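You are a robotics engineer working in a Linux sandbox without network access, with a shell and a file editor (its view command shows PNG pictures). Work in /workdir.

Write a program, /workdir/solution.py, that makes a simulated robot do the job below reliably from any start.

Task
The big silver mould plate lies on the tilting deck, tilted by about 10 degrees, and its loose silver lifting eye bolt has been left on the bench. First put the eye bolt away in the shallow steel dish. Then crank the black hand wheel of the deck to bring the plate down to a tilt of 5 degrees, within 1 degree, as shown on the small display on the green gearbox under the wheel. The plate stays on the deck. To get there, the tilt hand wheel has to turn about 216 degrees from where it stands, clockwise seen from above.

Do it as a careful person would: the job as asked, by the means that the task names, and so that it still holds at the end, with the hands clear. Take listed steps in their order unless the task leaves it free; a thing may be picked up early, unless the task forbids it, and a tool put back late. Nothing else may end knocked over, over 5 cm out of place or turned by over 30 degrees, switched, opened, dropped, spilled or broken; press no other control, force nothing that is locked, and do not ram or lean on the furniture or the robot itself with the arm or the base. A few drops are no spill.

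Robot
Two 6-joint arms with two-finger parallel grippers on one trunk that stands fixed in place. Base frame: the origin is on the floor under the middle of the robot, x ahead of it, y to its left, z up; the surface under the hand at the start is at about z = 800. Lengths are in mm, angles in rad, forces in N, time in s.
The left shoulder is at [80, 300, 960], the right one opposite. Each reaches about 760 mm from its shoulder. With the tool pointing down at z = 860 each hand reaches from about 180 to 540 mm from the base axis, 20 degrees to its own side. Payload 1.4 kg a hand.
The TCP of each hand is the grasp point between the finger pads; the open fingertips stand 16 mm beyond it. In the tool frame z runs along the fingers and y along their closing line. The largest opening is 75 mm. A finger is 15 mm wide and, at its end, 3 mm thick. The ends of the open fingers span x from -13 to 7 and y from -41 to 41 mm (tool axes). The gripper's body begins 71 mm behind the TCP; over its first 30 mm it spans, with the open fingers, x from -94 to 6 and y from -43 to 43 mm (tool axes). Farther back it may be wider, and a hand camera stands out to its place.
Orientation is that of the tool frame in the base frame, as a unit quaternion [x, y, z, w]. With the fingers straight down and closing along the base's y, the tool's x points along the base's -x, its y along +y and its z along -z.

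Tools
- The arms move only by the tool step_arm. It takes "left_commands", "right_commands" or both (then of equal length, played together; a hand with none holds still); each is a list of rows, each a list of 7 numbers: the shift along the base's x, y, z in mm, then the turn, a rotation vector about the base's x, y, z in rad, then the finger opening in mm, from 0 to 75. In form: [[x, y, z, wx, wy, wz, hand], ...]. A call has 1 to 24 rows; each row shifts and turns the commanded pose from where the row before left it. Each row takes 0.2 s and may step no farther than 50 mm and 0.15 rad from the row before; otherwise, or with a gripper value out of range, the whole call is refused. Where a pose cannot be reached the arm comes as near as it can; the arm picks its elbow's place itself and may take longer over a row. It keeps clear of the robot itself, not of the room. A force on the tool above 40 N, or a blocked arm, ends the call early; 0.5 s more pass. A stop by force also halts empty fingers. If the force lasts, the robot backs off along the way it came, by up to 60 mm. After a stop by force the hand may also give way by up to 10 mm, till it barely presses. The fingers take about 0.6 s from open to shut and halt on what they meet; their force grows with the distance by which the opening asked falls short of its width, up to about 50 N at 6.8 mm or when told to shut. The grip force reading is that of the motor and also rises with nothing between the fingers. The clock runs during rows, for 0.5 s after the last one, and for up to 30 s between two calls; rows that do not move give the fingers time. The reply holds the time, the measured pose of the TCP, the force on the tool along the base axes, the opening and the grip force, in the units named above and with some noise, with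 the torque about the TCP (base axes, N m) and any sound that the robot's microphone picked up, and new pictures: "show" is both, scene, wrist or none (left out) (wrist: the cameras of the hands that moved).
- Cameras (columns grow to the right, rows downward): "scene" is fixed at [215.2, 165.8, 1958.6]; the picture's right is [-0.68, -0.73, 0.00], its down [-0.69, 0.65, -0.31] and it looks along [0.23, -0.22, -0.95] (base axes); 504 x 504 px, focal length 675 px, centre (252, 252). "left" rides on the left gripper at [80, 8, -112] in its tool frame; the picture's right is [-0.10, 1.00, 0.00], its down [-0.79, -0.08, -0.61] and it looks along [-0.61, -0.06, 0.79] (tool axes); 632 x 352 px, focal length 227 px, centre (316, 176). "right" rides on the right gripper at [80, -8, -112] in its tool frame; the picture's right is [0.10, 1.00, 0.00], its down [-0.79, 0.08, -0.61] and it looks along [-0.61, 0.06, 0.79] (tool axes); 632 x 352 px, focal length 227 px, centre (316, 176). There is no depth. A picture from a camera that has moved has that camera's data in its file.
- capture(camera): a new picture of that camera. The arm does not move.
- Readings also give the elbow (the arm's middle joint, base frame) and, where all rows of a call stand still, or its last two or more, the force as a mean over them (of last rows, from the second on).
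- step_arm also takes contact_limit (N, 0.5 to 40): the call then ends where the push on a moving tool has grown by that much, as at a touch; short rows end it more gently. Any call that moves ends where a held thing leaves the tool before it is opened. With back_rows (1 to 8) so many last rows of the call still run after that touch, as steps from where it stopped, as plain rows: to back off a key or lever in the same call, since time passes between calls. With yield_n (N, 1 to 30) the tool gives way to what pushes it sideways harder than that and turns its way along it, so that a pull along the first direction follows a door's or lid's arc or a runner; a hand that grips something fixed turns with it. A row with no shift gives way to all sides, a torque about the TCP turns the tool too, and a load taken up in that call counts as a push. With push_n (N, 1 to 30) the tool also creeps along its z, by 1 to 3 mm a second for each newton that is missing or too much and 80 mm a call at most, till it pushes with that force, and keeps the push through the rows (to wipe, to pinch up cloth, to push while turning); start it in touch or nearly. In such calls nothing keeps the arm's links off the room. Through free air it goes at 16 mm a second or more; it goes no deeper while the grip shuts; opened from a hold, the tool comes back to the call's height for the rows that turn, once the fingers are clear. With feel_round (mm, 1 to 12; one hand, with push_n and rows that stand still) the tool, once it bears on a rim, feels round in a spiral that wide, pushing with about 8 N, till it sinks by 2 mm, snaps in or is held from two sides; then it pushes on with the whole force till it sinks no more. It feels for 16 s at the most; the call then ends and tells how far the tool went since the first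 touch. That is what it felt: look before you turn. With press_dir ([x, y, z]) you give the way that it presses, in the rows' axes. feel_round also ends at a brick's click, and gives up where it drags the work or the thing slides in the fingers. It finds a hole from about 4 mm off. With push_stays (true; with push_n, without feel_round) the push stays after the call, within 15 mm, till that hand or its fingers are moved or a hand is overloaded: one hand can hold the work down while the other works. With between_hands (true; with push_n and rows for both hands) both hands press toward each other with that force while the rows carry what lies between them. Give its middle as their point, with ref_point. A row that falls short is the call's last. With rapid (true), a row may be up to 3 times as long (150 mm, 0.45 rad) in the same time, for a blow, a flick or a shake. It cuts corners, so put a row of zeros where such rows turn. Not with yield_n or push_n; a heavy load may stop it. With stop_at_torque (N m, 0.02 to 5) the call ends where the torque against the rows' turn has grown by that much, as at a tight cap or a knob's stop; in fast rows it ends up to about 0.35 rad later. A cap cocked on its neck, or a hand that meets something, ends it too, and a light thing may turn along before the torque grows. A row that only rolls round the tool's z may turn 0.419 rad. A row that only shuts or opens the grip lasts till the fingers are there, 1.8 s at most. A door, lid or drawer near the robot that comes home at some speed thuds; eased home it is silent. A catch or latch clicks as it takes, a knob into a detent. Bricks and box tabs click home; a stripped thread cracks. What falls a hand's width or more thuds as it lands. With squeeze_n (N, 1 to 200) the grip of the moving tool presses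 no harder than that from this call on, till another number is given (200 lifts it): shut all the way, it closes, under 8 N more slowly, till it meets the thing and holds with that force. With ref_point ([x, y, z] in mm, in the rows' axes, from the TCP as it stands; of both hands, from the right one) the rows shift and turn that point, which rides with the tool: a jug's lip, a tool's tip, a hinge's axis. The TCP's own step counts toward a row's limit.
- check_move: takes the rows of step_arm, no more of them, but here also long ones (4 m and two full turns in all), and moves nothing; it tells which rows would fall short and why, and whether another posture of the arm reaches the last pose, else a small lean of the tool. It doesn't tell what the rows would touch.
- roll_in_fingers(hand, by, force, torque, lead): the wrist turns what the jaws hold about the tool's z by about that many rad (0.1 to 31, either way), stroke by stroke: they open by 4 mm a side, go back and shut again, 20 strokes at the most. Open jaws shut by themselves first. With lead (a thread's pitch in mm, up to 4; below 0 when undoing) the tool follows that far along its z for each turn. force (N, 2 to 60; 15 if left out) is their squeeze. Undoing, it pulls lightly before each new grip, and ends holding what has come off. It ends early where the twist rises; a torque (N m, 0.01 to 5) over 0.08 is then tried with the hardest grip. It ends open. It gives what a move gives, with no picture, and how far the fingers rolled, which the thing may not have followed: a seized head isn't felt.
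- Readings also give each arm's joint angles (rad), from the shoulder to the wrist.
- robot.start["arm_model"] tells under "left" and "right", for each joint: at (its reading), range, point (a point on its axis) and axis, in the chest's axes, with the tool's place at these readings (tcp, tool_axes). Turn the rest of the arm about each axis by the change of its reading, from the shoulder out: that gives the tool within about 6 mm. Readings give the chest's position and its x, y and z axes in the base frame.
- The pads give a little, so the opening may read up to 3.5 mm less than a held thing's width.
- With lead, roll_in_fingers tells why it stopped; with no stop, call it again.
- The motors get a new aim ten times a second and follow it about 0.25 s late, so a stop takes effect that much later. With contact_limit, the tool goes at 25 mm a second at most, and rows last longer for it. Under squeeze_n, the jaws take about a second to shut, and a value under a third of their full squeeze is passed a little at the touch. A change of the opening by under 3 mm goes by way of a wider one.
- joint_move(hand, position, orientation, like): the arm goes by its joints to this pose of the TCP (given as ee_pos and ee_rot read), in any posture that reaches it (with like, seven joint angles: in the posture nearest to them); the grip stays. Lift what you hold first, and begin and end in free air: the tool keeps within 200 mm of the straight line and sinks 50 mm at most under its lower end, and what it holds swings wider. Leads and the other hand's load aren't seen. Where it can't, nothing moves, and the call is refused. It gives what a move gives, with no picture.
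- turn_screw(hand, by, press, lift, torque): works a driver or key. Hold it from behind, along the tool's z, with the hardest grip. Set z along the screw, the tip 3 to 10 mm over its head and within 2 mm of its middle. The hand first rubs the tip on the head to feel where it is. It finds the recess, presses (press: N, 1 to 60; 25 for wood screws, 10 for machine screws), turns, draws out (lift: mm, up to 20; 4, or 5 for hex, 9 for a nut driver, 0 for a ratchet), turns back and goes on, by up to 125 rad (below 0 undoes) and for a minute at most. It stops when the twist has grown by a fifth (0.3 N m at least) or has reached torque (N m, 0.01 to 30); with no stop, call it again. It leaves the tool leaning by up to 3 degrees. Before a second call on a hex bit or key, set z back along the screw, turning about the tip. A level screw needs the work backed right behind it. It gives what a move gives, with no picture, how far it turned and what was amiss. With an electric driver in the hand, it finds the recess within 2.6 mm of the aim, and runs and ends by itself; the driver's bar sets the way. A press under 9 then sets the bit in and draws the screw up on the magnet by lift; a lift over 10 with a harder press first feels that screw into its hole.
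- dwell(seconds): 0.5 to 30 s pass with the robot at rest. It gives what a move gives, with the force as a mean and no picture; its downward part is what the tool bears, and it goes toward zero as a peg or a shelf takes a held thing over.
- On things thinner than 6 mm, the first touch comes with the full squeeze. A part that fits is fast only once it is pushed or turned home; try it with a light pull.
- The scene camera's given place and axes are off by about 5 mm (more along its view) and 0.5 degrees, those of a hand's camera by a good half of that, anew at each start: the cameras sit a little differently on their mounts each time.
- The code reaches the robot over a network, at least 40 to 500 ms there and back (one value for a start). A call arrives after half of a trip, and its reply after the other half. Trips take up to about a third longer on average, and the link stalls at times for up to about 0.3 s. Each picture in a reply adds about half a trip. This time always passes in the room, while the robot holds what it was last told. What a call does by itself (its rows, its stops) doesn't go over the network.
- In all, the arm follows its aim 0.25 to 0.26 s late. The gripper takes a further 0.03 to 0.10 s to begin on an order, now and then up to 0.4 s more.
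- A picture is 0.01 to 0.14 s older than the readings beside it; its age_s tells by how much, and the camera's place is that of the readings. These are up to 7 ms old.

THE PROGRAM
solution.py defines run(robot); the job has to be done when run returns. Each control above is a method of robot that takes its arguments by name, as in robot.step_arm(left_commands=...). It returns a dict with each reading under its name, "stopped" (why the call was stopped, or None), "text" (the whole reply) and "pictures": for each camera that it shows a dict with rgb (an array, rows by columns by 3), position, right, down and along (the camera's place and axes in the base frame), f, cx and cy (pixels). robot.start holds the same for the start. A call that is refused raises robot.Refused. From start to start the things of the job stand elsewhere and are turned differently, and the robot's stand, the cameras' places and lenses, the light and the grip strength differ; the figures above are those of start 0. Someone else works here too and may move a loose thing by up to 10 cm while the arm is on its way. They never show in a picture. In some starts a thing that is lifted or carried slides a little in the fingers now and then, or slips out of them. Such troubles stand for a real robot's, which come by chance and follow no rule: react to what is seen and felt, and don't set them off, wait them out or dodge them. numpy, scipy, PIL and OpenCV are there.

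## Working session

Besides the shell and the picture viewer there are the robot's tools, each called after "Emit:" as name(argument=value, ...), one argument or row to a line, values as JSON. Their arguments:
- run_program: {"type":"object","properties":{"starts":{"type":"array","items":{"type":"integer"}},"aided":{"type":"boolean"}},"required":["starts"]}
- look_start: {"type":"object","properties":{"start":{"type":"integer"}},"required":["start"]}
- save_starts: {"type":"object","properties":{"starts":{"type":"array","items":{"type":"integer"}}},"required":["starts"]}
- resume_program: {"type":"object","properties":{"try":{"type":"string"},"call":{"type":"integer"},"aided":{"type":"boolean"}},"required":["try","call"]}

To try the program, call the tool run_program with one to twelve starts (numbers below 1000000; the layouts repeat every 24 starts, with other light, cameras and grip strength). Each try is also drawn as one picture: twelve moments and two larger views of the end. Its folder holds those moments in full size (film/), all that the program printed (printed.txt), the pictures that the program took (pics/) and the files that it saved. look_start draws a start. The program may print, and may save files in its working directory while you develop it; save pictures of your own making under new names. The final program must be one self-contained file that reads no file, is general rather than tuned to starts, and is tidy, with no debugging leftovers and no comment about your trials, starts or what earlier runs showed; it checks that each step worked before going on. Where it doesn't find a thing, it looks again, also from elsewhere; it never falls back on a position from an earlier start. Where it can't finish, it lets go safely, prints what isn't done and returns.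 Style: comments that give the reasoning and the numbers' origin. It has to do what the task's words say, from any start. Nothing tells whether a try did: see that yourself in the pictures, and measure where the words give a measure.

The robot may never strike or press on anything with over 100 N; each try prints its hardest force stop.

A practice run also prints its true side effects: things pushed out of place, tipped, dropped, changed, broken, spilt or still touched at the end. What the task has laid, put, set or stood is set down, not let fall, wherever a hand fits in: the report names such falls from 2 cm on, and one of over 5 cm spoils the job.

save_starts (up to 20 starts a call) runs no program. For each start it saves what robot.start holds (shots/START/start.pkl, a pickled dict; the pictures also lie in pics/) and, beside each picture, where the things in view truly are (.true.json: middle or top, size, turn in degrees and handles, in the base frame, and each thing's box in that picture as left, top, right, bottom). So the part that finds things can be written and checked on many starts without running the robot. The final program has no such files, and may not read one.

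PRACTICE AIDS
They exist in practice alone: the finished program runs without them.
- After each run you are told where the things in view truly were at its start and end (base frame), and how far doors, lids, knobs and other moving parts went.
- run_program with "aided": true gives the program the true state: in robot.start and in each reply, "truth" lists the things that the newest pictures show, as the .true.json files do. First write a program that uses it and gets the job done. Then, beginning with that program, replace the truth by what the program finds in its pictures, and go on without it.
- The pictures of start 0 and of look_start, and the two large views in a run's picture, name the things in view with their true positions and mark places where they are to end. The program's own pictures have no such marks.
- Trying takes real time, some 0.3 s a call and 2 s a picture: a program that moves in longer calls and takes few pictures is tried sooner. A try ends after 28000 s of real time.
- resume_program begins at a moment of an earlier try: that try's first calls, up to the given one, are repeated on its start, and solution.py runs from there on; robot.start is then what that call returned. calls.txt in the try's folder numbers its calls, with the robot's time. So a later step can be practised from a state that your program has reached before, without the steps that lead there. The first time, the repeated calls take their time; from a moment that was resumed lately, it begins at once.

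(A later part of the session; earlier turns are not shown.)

Emit:
run_program(
  starts=[6,22],
  aided=true,
)

```text
start 6: the program ran to its end; ended at 74 s after 47 calls; force stops 0; side effects: none; picture: runs/009_start6/film.png
truly, at the start (base frame, mm): eye bolt middle [282.0, -63.0, 804.0], turned -4.0 degrees; steel parts dish middle [425.0, -65.0, 821.0], turned 95.0 degrees; tilt hand wheel middle [596.0, 55.0, 1021.0], turned to 455.7 degrees (shut 0.0, open 2160.0)
truly, at the end (base frame, mm): eye bolt middle [282.0, -63.0, 804.0], turned -4.0 degrees; steel parts dish middle [425.0, -65.0, 821.0], turned 95.0 degrees; tilt hand wheel middle [587.0, 72.0, 1021.0], turned to 319.3 degrees (shut 0.0, open 2160.0)
truly, parts that move: tilt hand wheel turns from 0 (shut) to 2160 (open) degrees: 455.7 at the start, 319.3 to 455.7 on the way, 319.3 at the end; tilting deck turns from 0 (shut) to 45 (open) degrees: 6.7 at the start, 6.7 to 6.7 on the way, 6.7 at the end
 57.8  72.6  87.4 102.2 117.  131.8 146.6 161.4 171.4 180.2 187.5] steps [ 14.8  29.6  44.4  59.2  74.   88.8 103.6 118.4 133.1 147.9 162.7 172.8 181.5 188.9] moved 1.6
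ang -180 true -172 n 14 push 26.0 lag 22.7 r 70 Ft -0.8 Fr 1.9 lead 0 rot 0 open 21.1
left arm: stopped in row 14 (left hand): the arm was blocked (hand on something outside); the commanded pose is now the measured one
   rows 14 lead by row [ 14.2  29.   43.9  58.8  73.6  88.5 103.4 118.3 133.2 148.  162.9 172.7 181.1 188.2] steps [ 14.9  29.8  44.6  59.5  74.4  89.3 104.1 119.  133.9 148.8 163.6 173.4 181.9 188.9] moved 1.2
ang -181 true -172 n 14 push 26.0 lag 23.3 r 71 Ft -2.1 Fr 2.9 lead 0 rot 0 open 21.1
left arm: stopped in row 14 (left hand): the arm was blocked (hand on something outside); the commanded pose is now the measured one
   rows 14 lead by row [ 14.1  29.   43.9  58.9  73.8  88.7 103.6 118.6 133.5 148.4 163.3 172.9 181.2 188.1] steps [ 14.9  29.8  44.8  59.7  74.6  89.5 104.5 119.4 134.3 149.2 164.2 173.8 182.1 188.9] moved 1.2
ang -182 true -173 n 14 push 26.0 lag 23.2 r 72 Ft -1.0 Fr -1.2 lead 0 rot 0 open 21.1
left arm: stopped in row 14 (left hand): the arm was blocked (hand on something outside); the commanded pose is now the measured one
   rows 14 lead by row [ 14.2  29.1  44.1  59.1  74.1  89.  104.  119.  134.  149.  163.9 173.3 181.5 188.2] steps [ 15.   30.   44.9  59.9  74.9  89.9 104.8 119.8 134.8 149.8 164.8 174.2 182.3 189. ] moved 1.2
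ang -183 true -174 n 14 push 26.0 lag 23.2 r 72 Ft -1.0 Fr 0.7 lead 0 rot 0 open 21.0
left arm: stopped in row 15 (left hand): the arm was blocked (hand on something outside); the commanded pose is now the measured one
   rows 15 lead by row [ 11.8  25.6  39.3  53.1  66.9  80.6  94.4 108.2 121.9 135.7 149.5 163.3 172.5 180.4 187. ] steps [ 13.8  27.5  41.3  55.1  68.9  82.6  96.4 110.2 124.  137.7 151.5 165.3 174.5 182.4 189. ] moved 2.3
ang -184 true -175 n 15 push 26.0 lag 22.2 r 73 Ft -0.1 Fr 0.8 lead 0 rot 0 open 20.9
left arm: stopped in row 15 (left hand): the held thing left the tool; the commanded pose is now the measured one
   rows 15 lead by row [165.1 151.3 137.6 123.9 110.3  96.7  83.1  69.7  56.6  43.8  32.   22.6  21.   22.9  26.6] steps [ 13.8  27.7  41.5  55.4  69.2  83.1  96.9 110.8 124.6 138.5 152.3 166.2 175.  182.5 188.6] moved 178.8
ang -264 true -221 n 15 push 26.0 lag -59.8 r 174 Ft -1.2 Fr 0.5 lead 0 rot 0 open 0.0
ang -309 true -221 n 13 push 26.0 lag -23.2 r 77 Ft 1.7 Fr 0.5 lead 14 rot 2 open 0.0

start 22: the program ran to its end; ended at 82 s after 49 calls; force stops 0; side effects: tilt crank is still touched; picture: runs/009_start22/film.png
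truly, at the start (base frame, mm): eye bolt middle [340.0, -45.0, 804.0], turned -140.0 degrees; steel parts dish middle [548.0, -304.0, 821.0], turned 81.0 degrees; tilt hand wheel middle [646.0, 5.0, 1021.0], turned to 455.7 degrees (shut 0.0, open 2160.0)
truly, at the end (base frame, mm): eye bolt middle [340.0, -45.0, 804.0], turned -140.0 degrees; steel parts dish middle [548.0, -304.0, 821.0], turned 81.0 degrees; tilt hand wheel middle [635.0, 17.0, 1021.0], turned to 347.4 degrees (shut 0.0, open 2160.0)
truly, parts that move: tilt hand wheel turns from 0 (shut) to 2160 (open) degrees: 455.7 at the start, 347.4 to 455.7 on the way, 347.4 at the end
8.4 182.6 194.4 204.7 213.2] steps [ 14.2  28.3  42.5  56.7  70.9  85.   99.2 113.4 127.5 141.7 155.9 170.  184.2 196.1 206.3 214.9] moved 1.9
ang -179 true -169 n 16 push 26.0 lag 22.5 r 68 Ft -1.5 Fr 5.2 lead 0 rot 0 open 21.3
left arm: stopped in row 16 (left hand): the arm was blocked (hand on something outside); the commanded pose is now the measured one
   rows 16 lead by row [ 12.2  26.5  40.7  55.   69.3  83.6  97.8 112.1 126.4 140.7 155.  169.2 183.5 195.  204.8 212.9] steps [ 14.3  28.6  42.8  57.1  71.4  85.7 100.  114.2 128.5 142.8 157.1 171.3 185.6 197.1 206.9 215.1] moved 2.5
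ang -181 true -171 n 16 push 26.0 lag 21.9 r 69 Ft -2.9 Fr 5.3 lead 0 rot 0 open 21.6
left arm: stopped in row 16 (left hand): the arm was blocked (hand on something outside); the commanded pose is now the measured one
   rows 16 lead by row [ 12.2  26.6  41.   55.4  69.9  84.3  98.8 113.2 127.6 142.1 156.5 170.9 185.4 196.3 205.5 213.1] steps [ 14.4  28.9  43.3  57.8  72.2  86.6 101.1 115.5 129.9 144.4 158.8 173.3 187.7 198.6 207.8 215.4] moved 2.5
ang -184 true -174 n 16 push 26.0 lag 21.9 r 70 Ft -1.6 Fr 6.0 lead 0 rot 0 open 21.7
left arm: stopped in row 16 (left hand): the arm was blocked (hand on something outside); the commanded pose is now the measured one
   rows 16 lead by row [ 11.8  26.4  41.   55.5  70.1  84.7  99.2 113.8 128.4 143.  157.5 172.1 186.7 197.  205.7 212.6] steps [ 14.6  29.1  43.7  58.3  72.9  87.4 102.  116.6 131.2 145.7 160.3 174.9 189.5 199.8 208.4 215.4] moved 3.0
ang -186 true -177 n 16 push 26.0 lag 21.5 r 70 Ft -2.1 Fr 7.5 lead 0 rot 0 open 21.8
left arm: stopped in row 16 (left hand): the arm was blocked (hand on something outside); the commanded pose is now the measured one
   rows 16 lead by row [ 11.   25.6  40.3  55.   69.7  84.4  99.1 113.9 128.6 143.3 158.  172.7 187.4 197.  205.  211.2] steps [ 14.7  29.4  44.1  58.8  73.5  88.3 103.  117.7 132.4 147.1 161.8 176.5 191.2 200.8 208.8 215. ] moved 4.1
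ang -189 true -180 n 16 push 26.0 lag 20.6 r 71 Ft -0.5 Fr 5.6 lead 0 rot 0 open 21.8
left arm: stopped in row 16 (left hand): the arm was blocked (hand on something outside); the commanded pose is now the measured one
   rows 16 lead by row [  3.1  17.7  32.5  47.4  62.2  77.   91.9 106.7 121.6 136.4 151.3 166.1 181.  189.7 196.7 201.9] steps [ 14.8  29.7  44.5  59.4  74.2  89.1 103.9 118.8 133.6 148.5 163.3 178.2 193.  201.7 208.7 213.9] moved 12.1
ang -199 true -193 n 16 push 26.0 lag 13.9 r 71 Ft -0.9 Fr 2.0 lead 0 rot 0 open 20.9
```

```bash
cd /workdir && ls . src dev runs && cat src/p0_head.py src/p1_vision.py
```

```text
.:
dev
pics
runs
shots
solution.py
src
start0
view

dev:
base.py
build.sh
e1.py
e2.py
e3.py
e4.py
kin.py
mont.py
overview.py
t1.py
t2.py
t3.py
t4.py
t5.py
t6.py
t7.py
t8.py
vis0.py
wrap.py

runs:
003_start0
004_start0
006_start18
006_start22
006_start3
006_start4
006_start5
006_start6
007_start3
008_start3
009_start22
009_start6

src:
p0_head.py
p1_vision.py
p2_arm.py
p3_job.py
vision.py
"""Put the eye bolt into the steel dish, then crank the tilting deck to 5 degrees.

Lengths are in mm, angles in rad unless named as degrees, forces in N; all in the base frame.
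The scene camera finds things to about 2 cm. The arms' readings are off by some degrees, so every
grasp is finished with the hand's own camera, which is right relative to the fingers, and heights
are found by touch.
"""
import itertools

import cv2
import numpy as np
from scipy.spatial.transform import Rotation

GOAL_TILT = 5.0             # degrees, from the task
WHEEL_PER_TILT = 48.0       # the gearbox's label reads "7.5 degrees / turn"
BENCH_Z = 800.0
UP = np.array([0.0, 0.0, 1.0])

# Sizes of the things. Heights are over the bench.
EYE_RADIUS = 11.7           # to the middle of the eye's 8 mm wire
BOLT_MIDDLE = 26.5          # from the eye's centre: the bolt is 85 long, the eye 32 across
BOLT_GRIP = 41.0            # from the eye's centre: mid-shank, where a finger is clear of the eye
DISH_RIM, DISH_HEIGHT = 74.0, 42.0
DISH_FLOOR, DISH_FLOOR_HEIGHT = 62.0, 3.0
WHEEL_RADIUS, WHEEL_HEIGHT = 76.0, 210.0
HUB_HEIGHT = 228.0          # the bright nut in the wheel's middle
CRANK_RADIUS = 60.0
HANDLE_HEIGHT = 287.0       # the bright screw on top of the handle
DISPLAY_OFFSET = np.array([-85.0, 0.0])     # from the wheel's axis; it faces the robot
DISPLAY_HEIGHT = 68.0

TIP = np.array([-2.0, 0.0, 16.0])           # between the fingertips, in the tool frame


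class Unfinished(Exception):
    """A step that can't be done, even after trying again."""


def heading(angle):
    return np.array([np.cos(angle), np.sin(angle), 0.0])


def bearing(vector):
    return np.arctan2(vector[1], vector[0])


def wrap(angle, period=2 * np.pi):
    return (angle + period / 2) % period - period / 2


def at_height(point, height):
    return np.array([point[0], point[1], BENCH_Z + height])


def apart(a, b):
    """Distance seen from above."""
    return np.hypot(a[0] - b[0], a[1] - b[1])


def rotation(vector):
    return cv2.Rodrigues(np.asarray(vector, float))[0]


def rotation_between(old, new):
    return Rotation.from_matrix(new @ old.T).as_rotvec()


# -------------------------------------------------------------------------------------- seeing

def shade(picture):
    """Log brightness: in it, contrasts are the same in dim and in bright light."""
    return np.log(picture["rgb"].astype(np.float32).mean(axis=2) + 10)


def sample(picture, image, points):
    """The image's values at a grid of points in the room, and which of them are in view."""
    ray = points - picture["position"]
    scale = picture["f"] / np.maximum(ray @ picture["along"], 1.0)
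    u = (picture["cx"] - 0.5 + scale * (ray @ picture["right"])).clip(-9, 2000).astype(np.float32)
    v = (picture["cy"] - 0.5 + scale * (ray @ picture["down"])).clip(-9, 2000).astype(np.float32)
    seen = (u >= 0) & (v >= 0) & (u <= image.shape[1] - 1) & (v <= image.shape[0] - 1)
    return cv2.remap(image, u, v, cv2.INTER_LINEAR, borderMode=cv2.BORDER_REPLICATE), seen


def square(half, step):
    """The two coordinates of a square grid round zero."""
    ticks = np.arange(-int(half / step), int(half / step) + 1) * step
    return np.meshgrid(ticks, ticks)


def level_grid(middle, half, step):
    x, y = square(half, step)
    return np.dstack([x, y, 0 * x]) + middle


def blur(image, sigma):
    return cv2.GaussianBlur(image, (0, 0), sigma)


def bump(x, width):
    return np.exp(-(x / width) ** 2)


def peak(score):
    return np.unravel_index(np.argmax(score), score.shape)


def correlate(image, kernel):
    return cv2.filter2D(image.astype(np.float32), -1, kernel.astype(np.float32),
                        borderType=cv2.BORDER_CONSTANT)


def match(image, pattern, inside, noise):
    """Normalised correlation with a pattern; contrast under the noise level counts for little."""
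    weight = inside / inside.sum()
    pattern = pattern - (weight * pattern).sum()
    pattern = pattern / np.sqrt((weight * pattern ** 2).sum())
    variance = correlate(image ** 2, weight) - correlate(image, weight) ** 2
    return correlate(image, weight * pattern) / np.sqrt(np.maximum(variance, 0) + noise ** 2)


def find_wheel(picture):
    """The wheel's axis and the top of its handle, from above: a black disc with a bright nut in
    its middle, and a bright screw one crank radius from that. None if they aren't seen."""
    image = shade(picture)
    points = level_grid(at_height((550, 0), WHEEL_HEIGHT), 400, 2.0)
    view, seen = sample(picture, image, points)
    radius = np.hypot(*square(90, 2.0))
    light = np.clip(view - np.percentile(view[seen], 75), -1.0, -0.3)
    disc = match(light, radius > WHEEL_RADIUS, (radius > 16) & (radius < 88), 0.05)
    nut = match(view, radius < 7, radius < 40, 0.05)
    score = np.minimum(cv2.dilate(disc, np.ones((7, 7))), nut) * seen
    if score.max() < 0.5:
        return None

    def spots(middle, height, half, size):
        near = level_grid(at_height(middle, height), half, 0.5)
        r = np.hypot(*square(12, 0.5))
        return near, match(sample(picture, image, near)[0], bump(r, size), r < 1.8 * size, 0.1)

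    near, score = spots(points[peak(score)], HUB_HEIGHT, 30, 6.5)
    hub = near[peak(score)]
    near, score = spots(hub, HANDLE_HEIGHT, 100, 5.0)
    score *= bump(np.linalg.norm((near - hub)[..., :2], axis=2) - CRANK_RADIUS, 12)
    return (hub, near[peak(score)]) if score.max() > 0.35 else None


def wire(distance):
    """Shade across the bolt's round steel: a highlight between two dark flanks."""
    return bump(distance, 2.4) - 0.7 * bump(abs(distance) - 4.6, 2.0)


def find_bolt(picture, around, reach, least=0.4):
    """The centre of the bolt's eye and the way its shank points, in the level plane of around."""
    points = level_grid(around, reach + 70, 1.0)
    view, seen = sample(picture, shade(picture), points)
    ridges = np.clip(blur(view, 1.0) - blur(view, 4.0), -0.2, 0.2) * seen
    radius = np.hypot(*square(22, 1.0))
    eyes = match(ridges, wire(radius - EYE_RADIUS), radius < 22, 0.02)
    eyes *= (eyes == cv2.dilate(eyes, np.ones((9, 9)))) & (np.hypot(*square(reach + 70, 1.0)) < reach)
    along, across = np.meshgrid(np.arange(20.0, 60.0, 2), np.arange(-10.0, 11.0))
    profile = wire(across) - wire(across).mean()
    yaws = np.radians(np.arange(0.0, 360.0, 2))[:, None, None]
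    du = along * np.cos(yaws) - across * np.sin(yaws)
    dv = along * np.sin(yaws) + across * np.cos(yaws)
    best, found = least, None
    for index in np.argsort(-eyes, axis=None)[:25]:
        row, column = np.unravel_index(index, eyes.shape)
        strips = cv2.remap(ridges, (column + du).reshape(len(yaws), -1).astype(np.float32),
                           (row + dv).reshape(len(yaws), -1).astype(np.float32), cv2.INTER_LINEAR)
        shanks = (strips @ profile.ravel() / profile.size / profile.std()
                  / np.hypot(strips.std(axis=1), 0.02))
        score = np.sqrt(max(eyes[row, column] * shanks.max(), 0))
        if score > best:
            best, found = score, (points[row, column], yaws.ravel()[shanks.argmax()])
    SCORES.append(best)
    return found
SCORES=[]

def find_dish(picture, around, reach, least=0.2):
    image, step = shade(picture), 1.5
    x, y = square(95, step)
    radius = np.hypot(x, y)
    score = 0
    for size, height in ((DISH_RIM, DISH_HEIGHT), (DISH_FLOOR, DISH_FLOOR_HEIGHT)):
        points = level_grid(around + height * UP, reach + 95, step)
        view, seen = sample(picture, image, points)
        gy, gx = np.gradient(blur(view, 0.8) - blur(view, 2.5), step)
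        edges = (gx + 1j * gy) ** 2
        edges = edges / (abs(edges) + 0.008 ** 2) * seen
        ring = bump(radius - size, 3.0)
        ring = ring / ring.sum() * np.exp(2j * np.arctan2(y, x))
        score = score + (correlate(edges.real, ring.real) + correlate(edges.imag, ring.imag)) / 2
    score = score * (np.hypot(*square(reach + 95, step)) < reach)
    SCORES.append(score.max())
    return at_height(points[peak(score)], 0) if score.max() > least else None


def find_handle(picture, top):
    """The top of the crank handle, seen from the side near where it is expected: a black club
    against the room. Its size in the picture gives its distance."""
    ray = top - picture["position"]
    sideways = heading(bearing(ray) + np.pi / 2)
    across, up = square(85, 0.7)
    points = top - 25 * UP + across[..., None] * sideways + up[..., None] * UP
    view, _ = sample(picture, shade(picture), points)
    view = np.clip(view - np.percentile(view, 60), -1.5, -0.3)
    near = (abs(across) < 40) & (abs(up) < 35)
    u, v = square(48, 0.7)
    best, found = 0.6, None
    for size, lean in itertools.product(1.025 ** np.arange(-8, 9), np.radians((-7, -3.5, 0, 3.5, 7))):
        x = (u * np.cos(lean) - v * np.sin(lean)) / size
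        below = 25 - (u * np.sin(lean) + v * np.cos(lean)) / size
        outside = np.maximum(abs(x) - np.interp(below, (0, 9, 22, 62), (7, 10.3, 11, 6.3)), -below)
        score = match(view, np.clip(outside, -0.7, 0.7), (outside < 6) & (below < 54), 0.05) * near
        if score.max() > best:
            best = score.max()
            seen = points[peak(score)] + 25 * size * UP
            found = picture["position"] + (seen - picture["position"]) / size
    SCORES.append(best)
    return found


def read_display(picture, expected):
    return None
```

```bash
cd /workdir && cat src/p2_arm.py src/p3_job.py
```

```text
# ------------------------------------------------------------------------------------ the arms

def stance(tip, yaw, pitch):
    """A pose with level jaws: where the fingertips are, the way the hand's camera faces, and how
    far the fingers are swung forward from straight down."""
    return np.array([*tip, yaw, pitch], float)


def raised(pose, by):
    return pose + [0, 0, by, 0, 0]


def tool_pose(pose):
    """TCP and tool axes of a stance."""
    axes = rotation(pose[3] * UP) @ rotation([0, -pose[4], 0]) @ np.diag([-1.0, 1.0, -1.0])
    return pose[:3] - axes @ TIP, axes


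def between(first, last, shift, turn):
    """Stances after first up to last, in steps of at most that shift and turn."""
    change = last - first
    n = int(max(np.linalg.norm(change[:3]) / shift, np.linalg.norm(change[3:]) / turn)) + 1
    return [first + change * k / n for k in range(1, n + 1)]


class Chain:
    """Kinematics of one arm, from the robot's own model of it."""
    JOINTS = [0, 1, 3, 4, 5, 6]     # the model's third joint is a fixed stand-in

    def __init__(self, start, side):
        model, chest = start["arm_model"][side], np.array(start["chest position"])
        self.home, self.limits, points, axes = (
            np.array(model[key])[self.JOINTS] for key in ("at", "range", "point", "axis"))
        self.points = points + chest
        self.axes = axes / np.linalg.norm(axes, axis=1, keepdims=True)
        self.tcp = np.array(model["tcp"]) + chest
        self.tool = Rotation.from_matrix(np.array(model["tool_axes"]).T).as_matrix()

    def forward(self, q):
        """TCP, tool axes, a point on each joint's axis, and the Jacobian (shift over turn)."""
        turn, shift, points, axes = np.eye(3), np.zeros(3), [], []
        for point, axis, angle in zip(self.points, self.axes, q - self.home):
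            points.append(turn @ point + shift)
            axes.append(turn @ axis)
            turn = turn @ rotation(axis * angle)
            shift = points[-1] - turn @ point
        tcp, points, axes = turn @ self.tcp + shift, np.array(points), np.array(axes)
        return tcp, turn @ self.tool, points, np.vstack([np.cross(axes, tcp - points).T, axes.T])

    def inverse(self, tcp, axes, q=None):
        """Joint angles for a pose by damped Newton steps, or None if it is out of reach."""
        q = self.home if q is None else q
        weight = np.array([1, 1, 1, 200, 200, 200])     # a turn counts at the hand's length
        for _ in range(25):
            now, now_axes, _, jacobian = self.forward(q)
            error = weight * np.r_[tcp - now, rotation_between(now_axes, axes)]
            if np.linalg.norm(error) < 0.5:
                return q
            jacobian = weight[:, None] * jacobian
            step = np.linalg.solve(jacobian.T @ jacobian + 100 * np.eye(6), jacobian.T @ error)
            q = np.clip(q + step * min(1, 0.5 / abs(step).max()), *self.limits.T)
        return None

    def slack(self, q):
        """How far the nearest joint is from its stop. The elbow (third) needs more room than the
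        others: nearly straight, it takes a large angle to gain a little reach."""
        room = np.minimum(q - self.limits[:, 0], self.limits[:, 1] - q)
        return (room - [0, 0, 0.3, 0, 0, 0]).min()

    def spheres(self, q, opening):
        """Centres and radii of balls that cover fingers, gripper, camera, wrist and forearm."""
        tcp, axes, points, _ = self.forward(q)
        balls = [(-45, 0, -120, 32), (-45, 0, -160, 32), (80, 0, -112, 22), (30, 0, -112, 10)]
        for side, (x, out, z, radius) in itertools.product((1, -1), (
                (-3, 1, 11, 5), (-14, 3, -2, 8), (0, 3, -2, 7), (-28, 6, -22, 12),
                (-3, 6, -22, 10), (-50, 9, -45, 15), (-74, 12, -68, 20), (-12, 12, -68, 20))):
            balls.append((x, side * (opening / 2 + out), z, radius))
        balls = np.array(balls, float)
        wrist = tcp + axes @ [-45, 0, -165]
        links = [wrist + 1.4 * (points[4] - wrist), points[3], (2 * points[3] + points[2]) / 3]
        return np.vstack([tcp + balls[:, :3] @ axes.T, links]), np.r_[balls[:, 3], 38, 42, 40]


class Arm:
    """One arm: its readings, and the pose it is commanded to, which the rows are counted from."""

    def __init__(self, robot, side):
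        self.robot, self.side = robot, side
        self.chain = Chain(robot.start, side)
        self.grip = 75.0
        self.read(robot.start)
        self.aim = self.tcp, self.axes
        self.pose = self.read_stance()

    def read(self, reply):
        self.tcp = np.array(reply[f"{self.side}_ee_pos"], float)
        self.axes = Rotation.from_quat(reply[f"{self.side}_ee_rot"]).as_matrix()
        self.tip = self.tcp + self.axes @ TIP
        self.q = np.array(reply[f"{self.side}_joint angles"])[Chain.JOINTS]
        self.force = np.array(reply[f"{self.side}_wrist_force"])
        self.opening = reply[f"{self.side}_opening"]

    def read_stance(self):
        yaw = bearing(self.axes[:, 1]) - np.pi / 2
        outward = self.outward(self.tip)
        pitch = np.arctan2(self.axes[:, 2] @ heading(yaw), -self.axes[2, 2])
        return stance(self.tip, outward + wrap(yaw - outward), pitch)

    def outward(self, point):
        """The yaw at which the hand faces straight away from its shoulder."""
        return bearing(point - self.chain.points[0])

    def follow(self, poses, **options):
        """One row for each (TCP, axes). False if the robot stopped early."""
        for first in range(0, len(poses), 24):
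            rows = []
            for tcp, axes in poses[first:first + 24]:
                row = [*(tcp - self.aim[0]), *rotation_between(self.aim[1], axes), self.grip]
                rows.append([float(value) for value in row])
                self.aim = tcp, axes
            reply = self.robot.step_arm(**{f"{self.side}_commands": rows}, **options)
            self.read(reply)
            if reply["stopped"]:
                # A stop leaves the command about where the tool has got to.
                print(f"{self.side} arm: {reply['stopped']}")
                self.aim, self.pose = (self.tcp, self.axes), self.read_stance()
                return False
        return True

    def move(self, *stances, speed=150.0):
        """Straight lines through the stances, at that many mm/s (a row takes 0.2 s)."""
        path = []
        for goal in stances:
            path += between(self.pose, goal, speed * 0.2, 0.12)
            self.pose = goal
        return self.follow([tool_pose(pose) for pose in path])

    def shift(self, by, speed=75.0):
        return self.move(self.pose + [*by, 0, 0], speed=speed)

    def settle(self, tip, within=2.5):
        """The soft joints come to rest off their command: add what is missing to it."""
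        for _ in range(3):
            if np.linalg.norm(tip - self.tip) < within:
                break
            if not self.shift(np.clip(0.8 * (tip - self.tip), -12, 12)):
                return False
        return True

    def set_grip(self, opening, **options):
        self.grip = opening
        self.follow([self.aim] * 3, **options)

    def look(self):
        return self.robot.capture(camera=self.side)["pictures"][self.side]

    def touch_down(self, lowest):
        """Sinks in 4 mm steps until the tool stays behind. The arm gives 1 N or less for each mm,
        so this is gentler and surer than the force reading with its friction. Then the command is
        taken back to a bare touch. False if nothing was met above lowest."""
        behind = 0.0
        while self.tip[2] > lowest:
            before = self.tip[2]
            if not self.shift(-4 * UP):
                return False
            sunk = before - self.tip[2]
            behind = behind + 4 - sunk if sunk < 1.5 else 0.0
            if behind > 10 or (behind > 2.5 and self.force[2] > 6.5):
                return self.shift((behind - 2) * UP)
        return False


# ------------------------------------------------------------------------------ keeping clear

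class Room:
    """What the hands have to keep clear of, placed by the wheel's axis and the dish."""

    def __init__(self, wheel):
        self.wheel = wheel
        self.dish = None

    def distance(self, points):
        """From each point to the nearest fixed part, or the dish's wall."""
        local = points - at_height(self.wheel, 0)
        gaps = []
        for low, high in (((-90, -60, 0), (55, 60, 108)),           # gearbox
                          ((-90, 40, 0), (560, 900, 80)),           # deck and its base
                          ((-50, 95, 0), (560, 850, 225)),          # mould plate, which rises
                          ((40, 95, 0), (560, 850, 250))):          # toward the back
            outside = np.maximum(low - local, local - high)
            gaps.append(np.linalg.norm(np.maximum(outside, 0), axis=1)
                        + np.minimum(outside.max(axis=1), 0))
        radius, height = np.hypot(local[:, 0], local[:, 1]), local[:, 2]
        gaps.append(np.hypot(np.maximum(radius - 20, 0), np.maximum(height - HUB_HEIGHT, 0)))
        gaps.append(np.hypot(np.maximum(radius - WHEEL_RADIUS, 0),
                             np.maximum(abs(height - WHEEL_HEIGHT + 5) - 10, 0)))
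        if self.dish is not None:
            wall = np.clip(height, 0, DISH_HEIGHT)
            radius = np.linalg.norm((points - self.dish)[:, :2], axis=1)
            gaps.append(np.hypot(radius - np.interp(wall, (0, DISH_HEIGHT), (DISH_FLOOR, DISH_RIM)),
                                 height - wall))
        return np.min(gaps, axis=0)

    def clearance(self, arm, stances, opening, handle=None):
        """Least gap between arm and room over the stances, and least slack of the joints."""
        gap, slack, q = np.inf, np.inf, None
        for pose in stances:
            q = arm.chain.inverse(*tool_pose(pose), q)
            if q is None:
                return -np.inf, -np.inf
            centres, radii = arm.chain.spheres(q, opening)
            gaps = self.distance(centres)
            if handle is not None:
                axis = np.clip(centres[:, 2], BENCH_Z + WHEEL_HEIGHT, handle[2])[:, None] * UP
                gaps = np.minimum(gaps, np.linalg.norm(centres - axis - handle * [1, 1, 0], axis=1) - 11)
            gap, slack = min(gap, (gaps - radii).min()), min(slack, arm.chain.slack(q))
        return gap, slack


# ------------------------------------------------------------------------------------- the job

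CARRY = DISH_HEIGHT + 22    # fingertips over the bench: clear of the rim, but no higher
HOVER = 24.0                # last look before touching down
BOLT_OPENING = 36.0         # 14 mm to spare on each side of the shank


class Job:
    def __init__(self, robot):
        self.robot = robot
        self.left, self.right = Arm(robot, "left"), Arm(robot, "right")
        self.room = self.handle = None

    def scene(self):
        return self.robot.capture(camera="scene")["pictures"]["scene"]

    def rest_pose(self, arm, swing=0.0):
        """Drawn in toward the shoulder, out of the scene camera's way and the other arm's."""
        yaw = (0.3 + swing) * (1 if arm is self.left else -1)
        return stance(at_height(arm.chain.points[0] + 240 * heading(yaw), 130), yaw, 0.0)

    def travel(self, arm, goal, speed=150.0):
        """To the goal by the first of some simple routes that keeps clear, else by the clearest."""
        start = arm.pose
        middle = (start + goal) / 2
        middle[2] = max(start[2], goal[2])
        back = np.r_[-heading(arm.outward(middle[:3])), 0, 0]
        routes = [[], [middle], [np.r_[start[:2], middle[2], start[3:]], middle],
                  [np.r_[start[:2], middle[2], goal[3:]]], [np.r_[goal[:2], middle[2], start[3:]]]]
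        routes += [[middle + [-by, 0, 0, 0, 0]] for by in (50, 110)]
        routes += [[raised(start + by * back, lift), raised(goal + by * back, lift)]
                   for by, lift in ((50, 0), (0, 50), (100, 30))]
        enough = min(25, self.room.clearance(arm, [start, goal], arm.grip, self.handle)[0] - 3)
        best, choice = -np.inf, None
        for route in routes:
            corners = [start, *route, goal]
            path = [pose for a, b in zip(corners, corners[1:]) for pose in between(a, b, 25, 0.2)]
            gap, _ = self.room.clearance(arm, path, arm.grip, self.handle)
            if gap > best:
                best, choice = gap, route
            if gap >= enough:
                break
        print(f"travel {arm.side} via {len(choice or [])} gap {best:.0f} enough {enough:.0f}")
        if best < min(enough, 0):
            raise Unfinished(f"the {arm.side} hand has no clear way")
        return arm.move(*choice, goal, speed=speed)

    def survey(self):
        for swing in (0.0, 0.5):
            for arm in (self.right, self.left):
                arm.move(self.rest_pose(arm, swing))
            picture = self.scene()
            wheel = find_wheel(picture)
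            dish = find_dish(picture, at_height((500, -150), 0), 330)
            if wheel and dish is not None:
                self.room, self.handle = Room(wheel[0]), wheel[1]
                self.room.dish = dish
                return
        raise Unfinished("the wheel or the dish is not to be seen")

    # The eye bolt

    def placings(self, pitch):
        """Stances that lay the held bolt in the dish's middle, as (cost, stance)."""

    def plan_placing(self, pitch, ahead, near=None):
        arm, dish = self.right, self.room.dish
        away = heading(bearing(dish - self.room.wheel))
        best, choice = np.inf, None
        near = arm.outward(dish) if near is None else near
        options = [(abs(arm.outward(dish) + swing - near) * 4 + abs(swing) * 3 + abs(tilt) * 50 + aside * 0.5,
                    swing, tilt, aside) for swing in (0, -0.4, 0.4, -0.8, 0.8, 1.2)
                   for tilt in (0, 0.15, 0.3, -0.15) for aside in (0, 10)]
        for cost, swing, tilt, aside in sorted(options):
            if cost >= best:
                break
            yaw = arm.outward(dish) + swing
            pose = stance(at_height(dish + aside * away - ahead * heading(yaw), DISH_FLOOR_HEIGHT),
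                          yaw, pitch + tilt)
            cost += self.risk(arm, [pose, raised(pose, CARRY)], 24)
            if cost < best:
                best, choice = cost, pose
        return best, choice

    def risk(self, arm, stances, opening):
        """Zero with 25 mm of room and 0.3 rad of joint travel to spare; a mm short counts 1."""
        gap, slack = self.room.clearance(arm, stances, opening, self.handle)
        return max(25 - gap, 0) + 3 * max(8 - gap, 0) + 80 * max(0.3 - slack, 0)

    def plan_grasp(self, eye, along):
        arm = self.right
        grip = at_height(eye + BOLT_GRIP * heading(along), 0)
        outward = arm.outward(grip)
        best, choice = np.inf, None
        for pitch in (0.35, 0.2, 0.5, 0.05, 0.63):
            later = self.plan_placing(pitch, 0)[0] + 15 * abs(pitch - 0.3)
            for flip, skew in itertools.product((0, np.pi), (0, -0.3, 0.3)):
                swing = wrap(along + flip + skew - outward)
                cost = later + 2 * abs(swing) + 25 * abs(skew)
                if cost < best and abs(swing) < 2.1:
                    pose = stance(grip, outward + swing, pitch)
                    cost += self.risk(arm, [pose, raised(pose, CARRY)], BOLT_OPENING)
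                    if cost < best:
                        best, choice = cost, pose
        print("grasp", choice, best)
        return choice

    def pick_bolt(self, eye, along):
        """Returns how far the bolt's middle lies ahead of the fingers, or None if it isn't held."""
        arm = self.right
        arm.grip = BOLT_OPENING
        bench, plan, height = BENCH_Z, None, CARRY
        for _ in range(14):
            grip = eye + BOLT_GRIP * heading(along)
            if plan is None or apart(grip, plan) > 30 or abs(wrap(along - planned_along)) > 0.3:
                plan, planned_along, height = self.plan_grasp(eye, along), along, CARRY
                if plan is None:
                    raise Unfinished("the eye bolt is out of reach")
                if arm.tip[2] < bench + CARRY - 10:
                    arm.shift((bench + CARRY - arm.tip[2]) * UP)
                self.travel(arm, raised(plan, CARRY))
            else:
                yaw = plan[3] + wrap(along - planned_along)
                target = np.r_[grip[:2], bench + max(height, 12)]
                if arm.tip[2] < bench + 6:
                    arm.shift(18 * UP)
                arm.move(stance(arm.pose[:3] + target - arm.tip, yaw, plan[4]), speed=75)
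                arm.settle(target)
                if height == 0:
                    if not arm.touch_down(bench - 20):
                        return None
                    bench = arm.tip[2]
            seen = find_bolt(arm.look(), np.r_[arm.tip[:2], bench + 5], 160)
            print("pick", height, "tip", arm.tip, seen, SCORES[-1])
            if seen is None:
                return None
            eye, along = seen
            miss = eye + BOLT_GRIP * heading(along) - arm.tip
            lengthwise, sideways = miss @ heading(along), miss @ heading(along + np.pi / 2)
            print("   miss", lengthwise, sideways, np.degrees(wrap(along - arm.pose[3], np.pi)))
            if height == 0 and abs(lengthwise) < 9 and abs(sideways) < 8:
                break
            height = HOVER if height == CARRY or np.hypot(lengthwise, sideways) > 18 else 0
        else:
            return None
        arm.set_grip(0)
        print("shut", arm.opening)
        if arm.opening < 3:
            return None
        return (eye + BOLT_MIDDLE * heading(along) - arm.tip) @ heading(arm.pose[3])

    def place_bolt(self, ahead):
        arm = self.right
        pitch, bench = arm.pose[4], arm.tip[2]
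        if not arm.shift((CARRY + 8) * UP) or arm.opening < 3:
            return
        for _ in range(4):
            _, plan = self.plan_placing(pitch, ahead, arm.pose[3])
            if plan is None:
                raise Unfinished("the dish is out of reach")
            plan[2] += bench - BENCH_Z
            over = raised(plan, CARRY)
            if not (self.travel(arm, over, speed=120) and arm.settle(over[:3], 4)):
                return
            dish = find_dish(arm.look(), np.r_[self.room.dish[:2], bench], 130)
            print("place", plan, "tip", arm.tip, "dish", dish, SCORES[-1], arm.opening)
            if dish is None:
                break
            moved, self.room.dish = apart(dish, self.room.dish), dish
            if moved < 8:
                break
        arm.shift((plan[2] + 16 - arm.tip[2]) * UP)
        arm.look()
        print("touch", arm.touch_down(plan[2] - 25), arm.tip, arm.force)
        arm.look()
        arm.set_grip(24)
        arm.shift((CARRY + 10) * UP)
        arm.look()

    def stow_bolt(self):
        arm = self.right
        for _ in range(5):
            picture = self.scene()
            dish = find_dish(picture, self.room.dish, 150)
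            bolt = find_bolt(picture, at_height((450, -100), 5), 380)
            print("scene", dish, bolt, SCORES[-2:])
            self.room.dish = dish
            if apart(bolt[0] + BOLT_MIDDLE * heading(bolt[1]), dish) < 45:
                return
            ahead = self.pick_bolt(*bolt)
            if ahead is not None:
                self.place_bolt(ahead)
            arm.set_grip(BOLT_OPENING)
            if arm.tip[2] < BENCH_Z + CARRY:
                arm.shift((BENCH_Z + CARRY - arm.tip[2]) * UP)
            self.travel(arm, self.rest_pose(arm))
        raise Unfinished("bolt")

    # The wheel

    def look_at_display(self):
        arm = self.left
        display = at_height(self.room.wheel[:2] + DISPLAY_OFFSET, DISPLAY_HEIGHT)
        self.travel(arm, stance(display + [-55, 10, 60], -0.2, 0.7))
        return read_display(arm.look(), display)

    def plan_crank(self, turn):
        arm, wheel = self.left, self.room.wheel
        first = bearing(self.handle - wheel)
        circle = [at_height(wheel + CRANK_RADIUS * heading(angle), HANDLE_HEIGHT)
                  for angle in first + np.linspace(0, np.clip(turn, -6.3, 6.3), 13)]
        best, choice = np.inf, None
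        for pitch, swing in itertools.product(np.radians((55, 60, 65, 70, 73)), (0, -0.25, 0.25)):
            yaw = arm.outward(wheel) + swing
            path = [stance(top + 20 * heading(yaw) - 28 * UP, yaw, pitch) for top in circle]
            gap, slack = self.room.clearance(arm, path, 75)
            cost = max(25 - gap, 0) + 60 * max(0.5 - slack, 0) + 10 * abs(swing) + pitch
            if cost < best:
                best, choice = cost, path[0]
                info = gap, slack
        print("crank plan", choice, best, info)
        return choice

    def take_handle(self, turn):
        arm = self.left
        plan = self.plan_crank(turn)
        forward, hold = heading(plan[3]), plan[:3] - self.handle
        arm.grip = 75.0
        self.travel(arm, stance(plan[:3] - 110 * forward + 10 * UP, *plan[3:]))
        top = self.handle
        for gap in (55, 0, None):
            seen = find_handle(arm.look(), top)
            print("handle", top, seen, SCORES[-1])
            if seen is None:
                return None
            top = seen
            if gap is not None:
                target = top + hold - gap * forward
                arm.shift(target - arm.tip)
                arm.settle(target, 4)
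        arm.set_grip(0)
        print("grip", arm.opening)
        return top

    def crank(self, turn, top):
        arm = self.left
        stiffness = np.array([80, 80, 80, 20, 10, 10]) * 1000.0
        axes = arm.axes
        inside = axes.T @ (top - 22 * UP - arm.tcp) * [1, 0, 1]
        angle = bearing(self.handle - self.room.wheel)
        centre = arm.tcp + axes @ inside - CRANK_RADIUS * heading(angle)
        goal, way, push = angle + turn, np.sign(turn), 12.0
        for _ in range(30):
            if way * (goal - angle) < 0.06:
                break
            stroke = min(abs(goal - angle), 0.5)
            poses, q = [], arm.q
            for aim in angle + way * np.linspace(0, stroke, int(stroke / 0.1) + 2)[1:]:
                q = arm.chain.inverse(centre + CRANK_RADIUS * heading(aim) - axes @ inside, axes, q)
                lever = arm.chain.forward(q)[3][:3].T @ heading(aim + way * np.pi / 2)
                pose = arm.chain.forward(q + push * lever / stiffness)[:2]
                last = poses[-1] if poses else arm.aim
                n = int(max(np.linalg.norm(pose[0] - last[0]) / 15, np.linalg.norm(rotation_between(last[1], pose[1])) / 0.07)) + 1
                poses += [(last[0] + (pose[0] - last[0]) * k / n, rotation(rotation_between(last[1], pose[1]) * k / n) @ last[1]) for k in range(1, n + 1)]
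            if not arm.follow(poses):
                break
            now = arm.tcp + arm.axes @ inside - centre
            angle = aim + wrap(bearing(now) - aim)
            lag = way * (aim - angle) * CRANK_RADIUS
            print(f"crank {np.degrees(angle):.0f} lag {lag:.1f} push {push:.1f} r {np.hypot(*now[:2]):.1f} z {now[2]:.1f}", arm.force, np.degrees(rotation_between(axes, arm.axes)), arm.opening)
            push = np.clip(push + 0.6 * lag / (lever ** 2 / stiffness).sum(), 0, 25)
        relaxed = arm.read_stance()
        last, pose = arm.aim, tool_pose(relaxed)
        arm.follow([(last[0] + (pose[0] - last[0]) * k / 5, rotation(rotation_between(last[1], pose[1]) * k / 5) @ last[1]) for k in range(1, 6)])
        arm.pose = relaxed
        arm.set_grip(75)
        arm.look()
        arm.shift(-120 * heading(relaxed[3]) + 15 * UP)
        self.handle = at_height(self.room.wheel + CRANK_RADIUS * heading(angle), HANDLE_HEIGHT)

    def tilt_deck(self):
        self.look_at_display()
        turn = np.radians(-216)
        top = self.take_handle(turn)
        self.crank(turn, top)
        self.look_at_display()
        self.travel(self.left, self.rest_pose(self.left))
        print(find_wheel(self.scene()), self.handle)


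def run(robot):
    job = Job(robot)
    job.survey()
    job.stow_bolt()
    job.tilt_deck()
```

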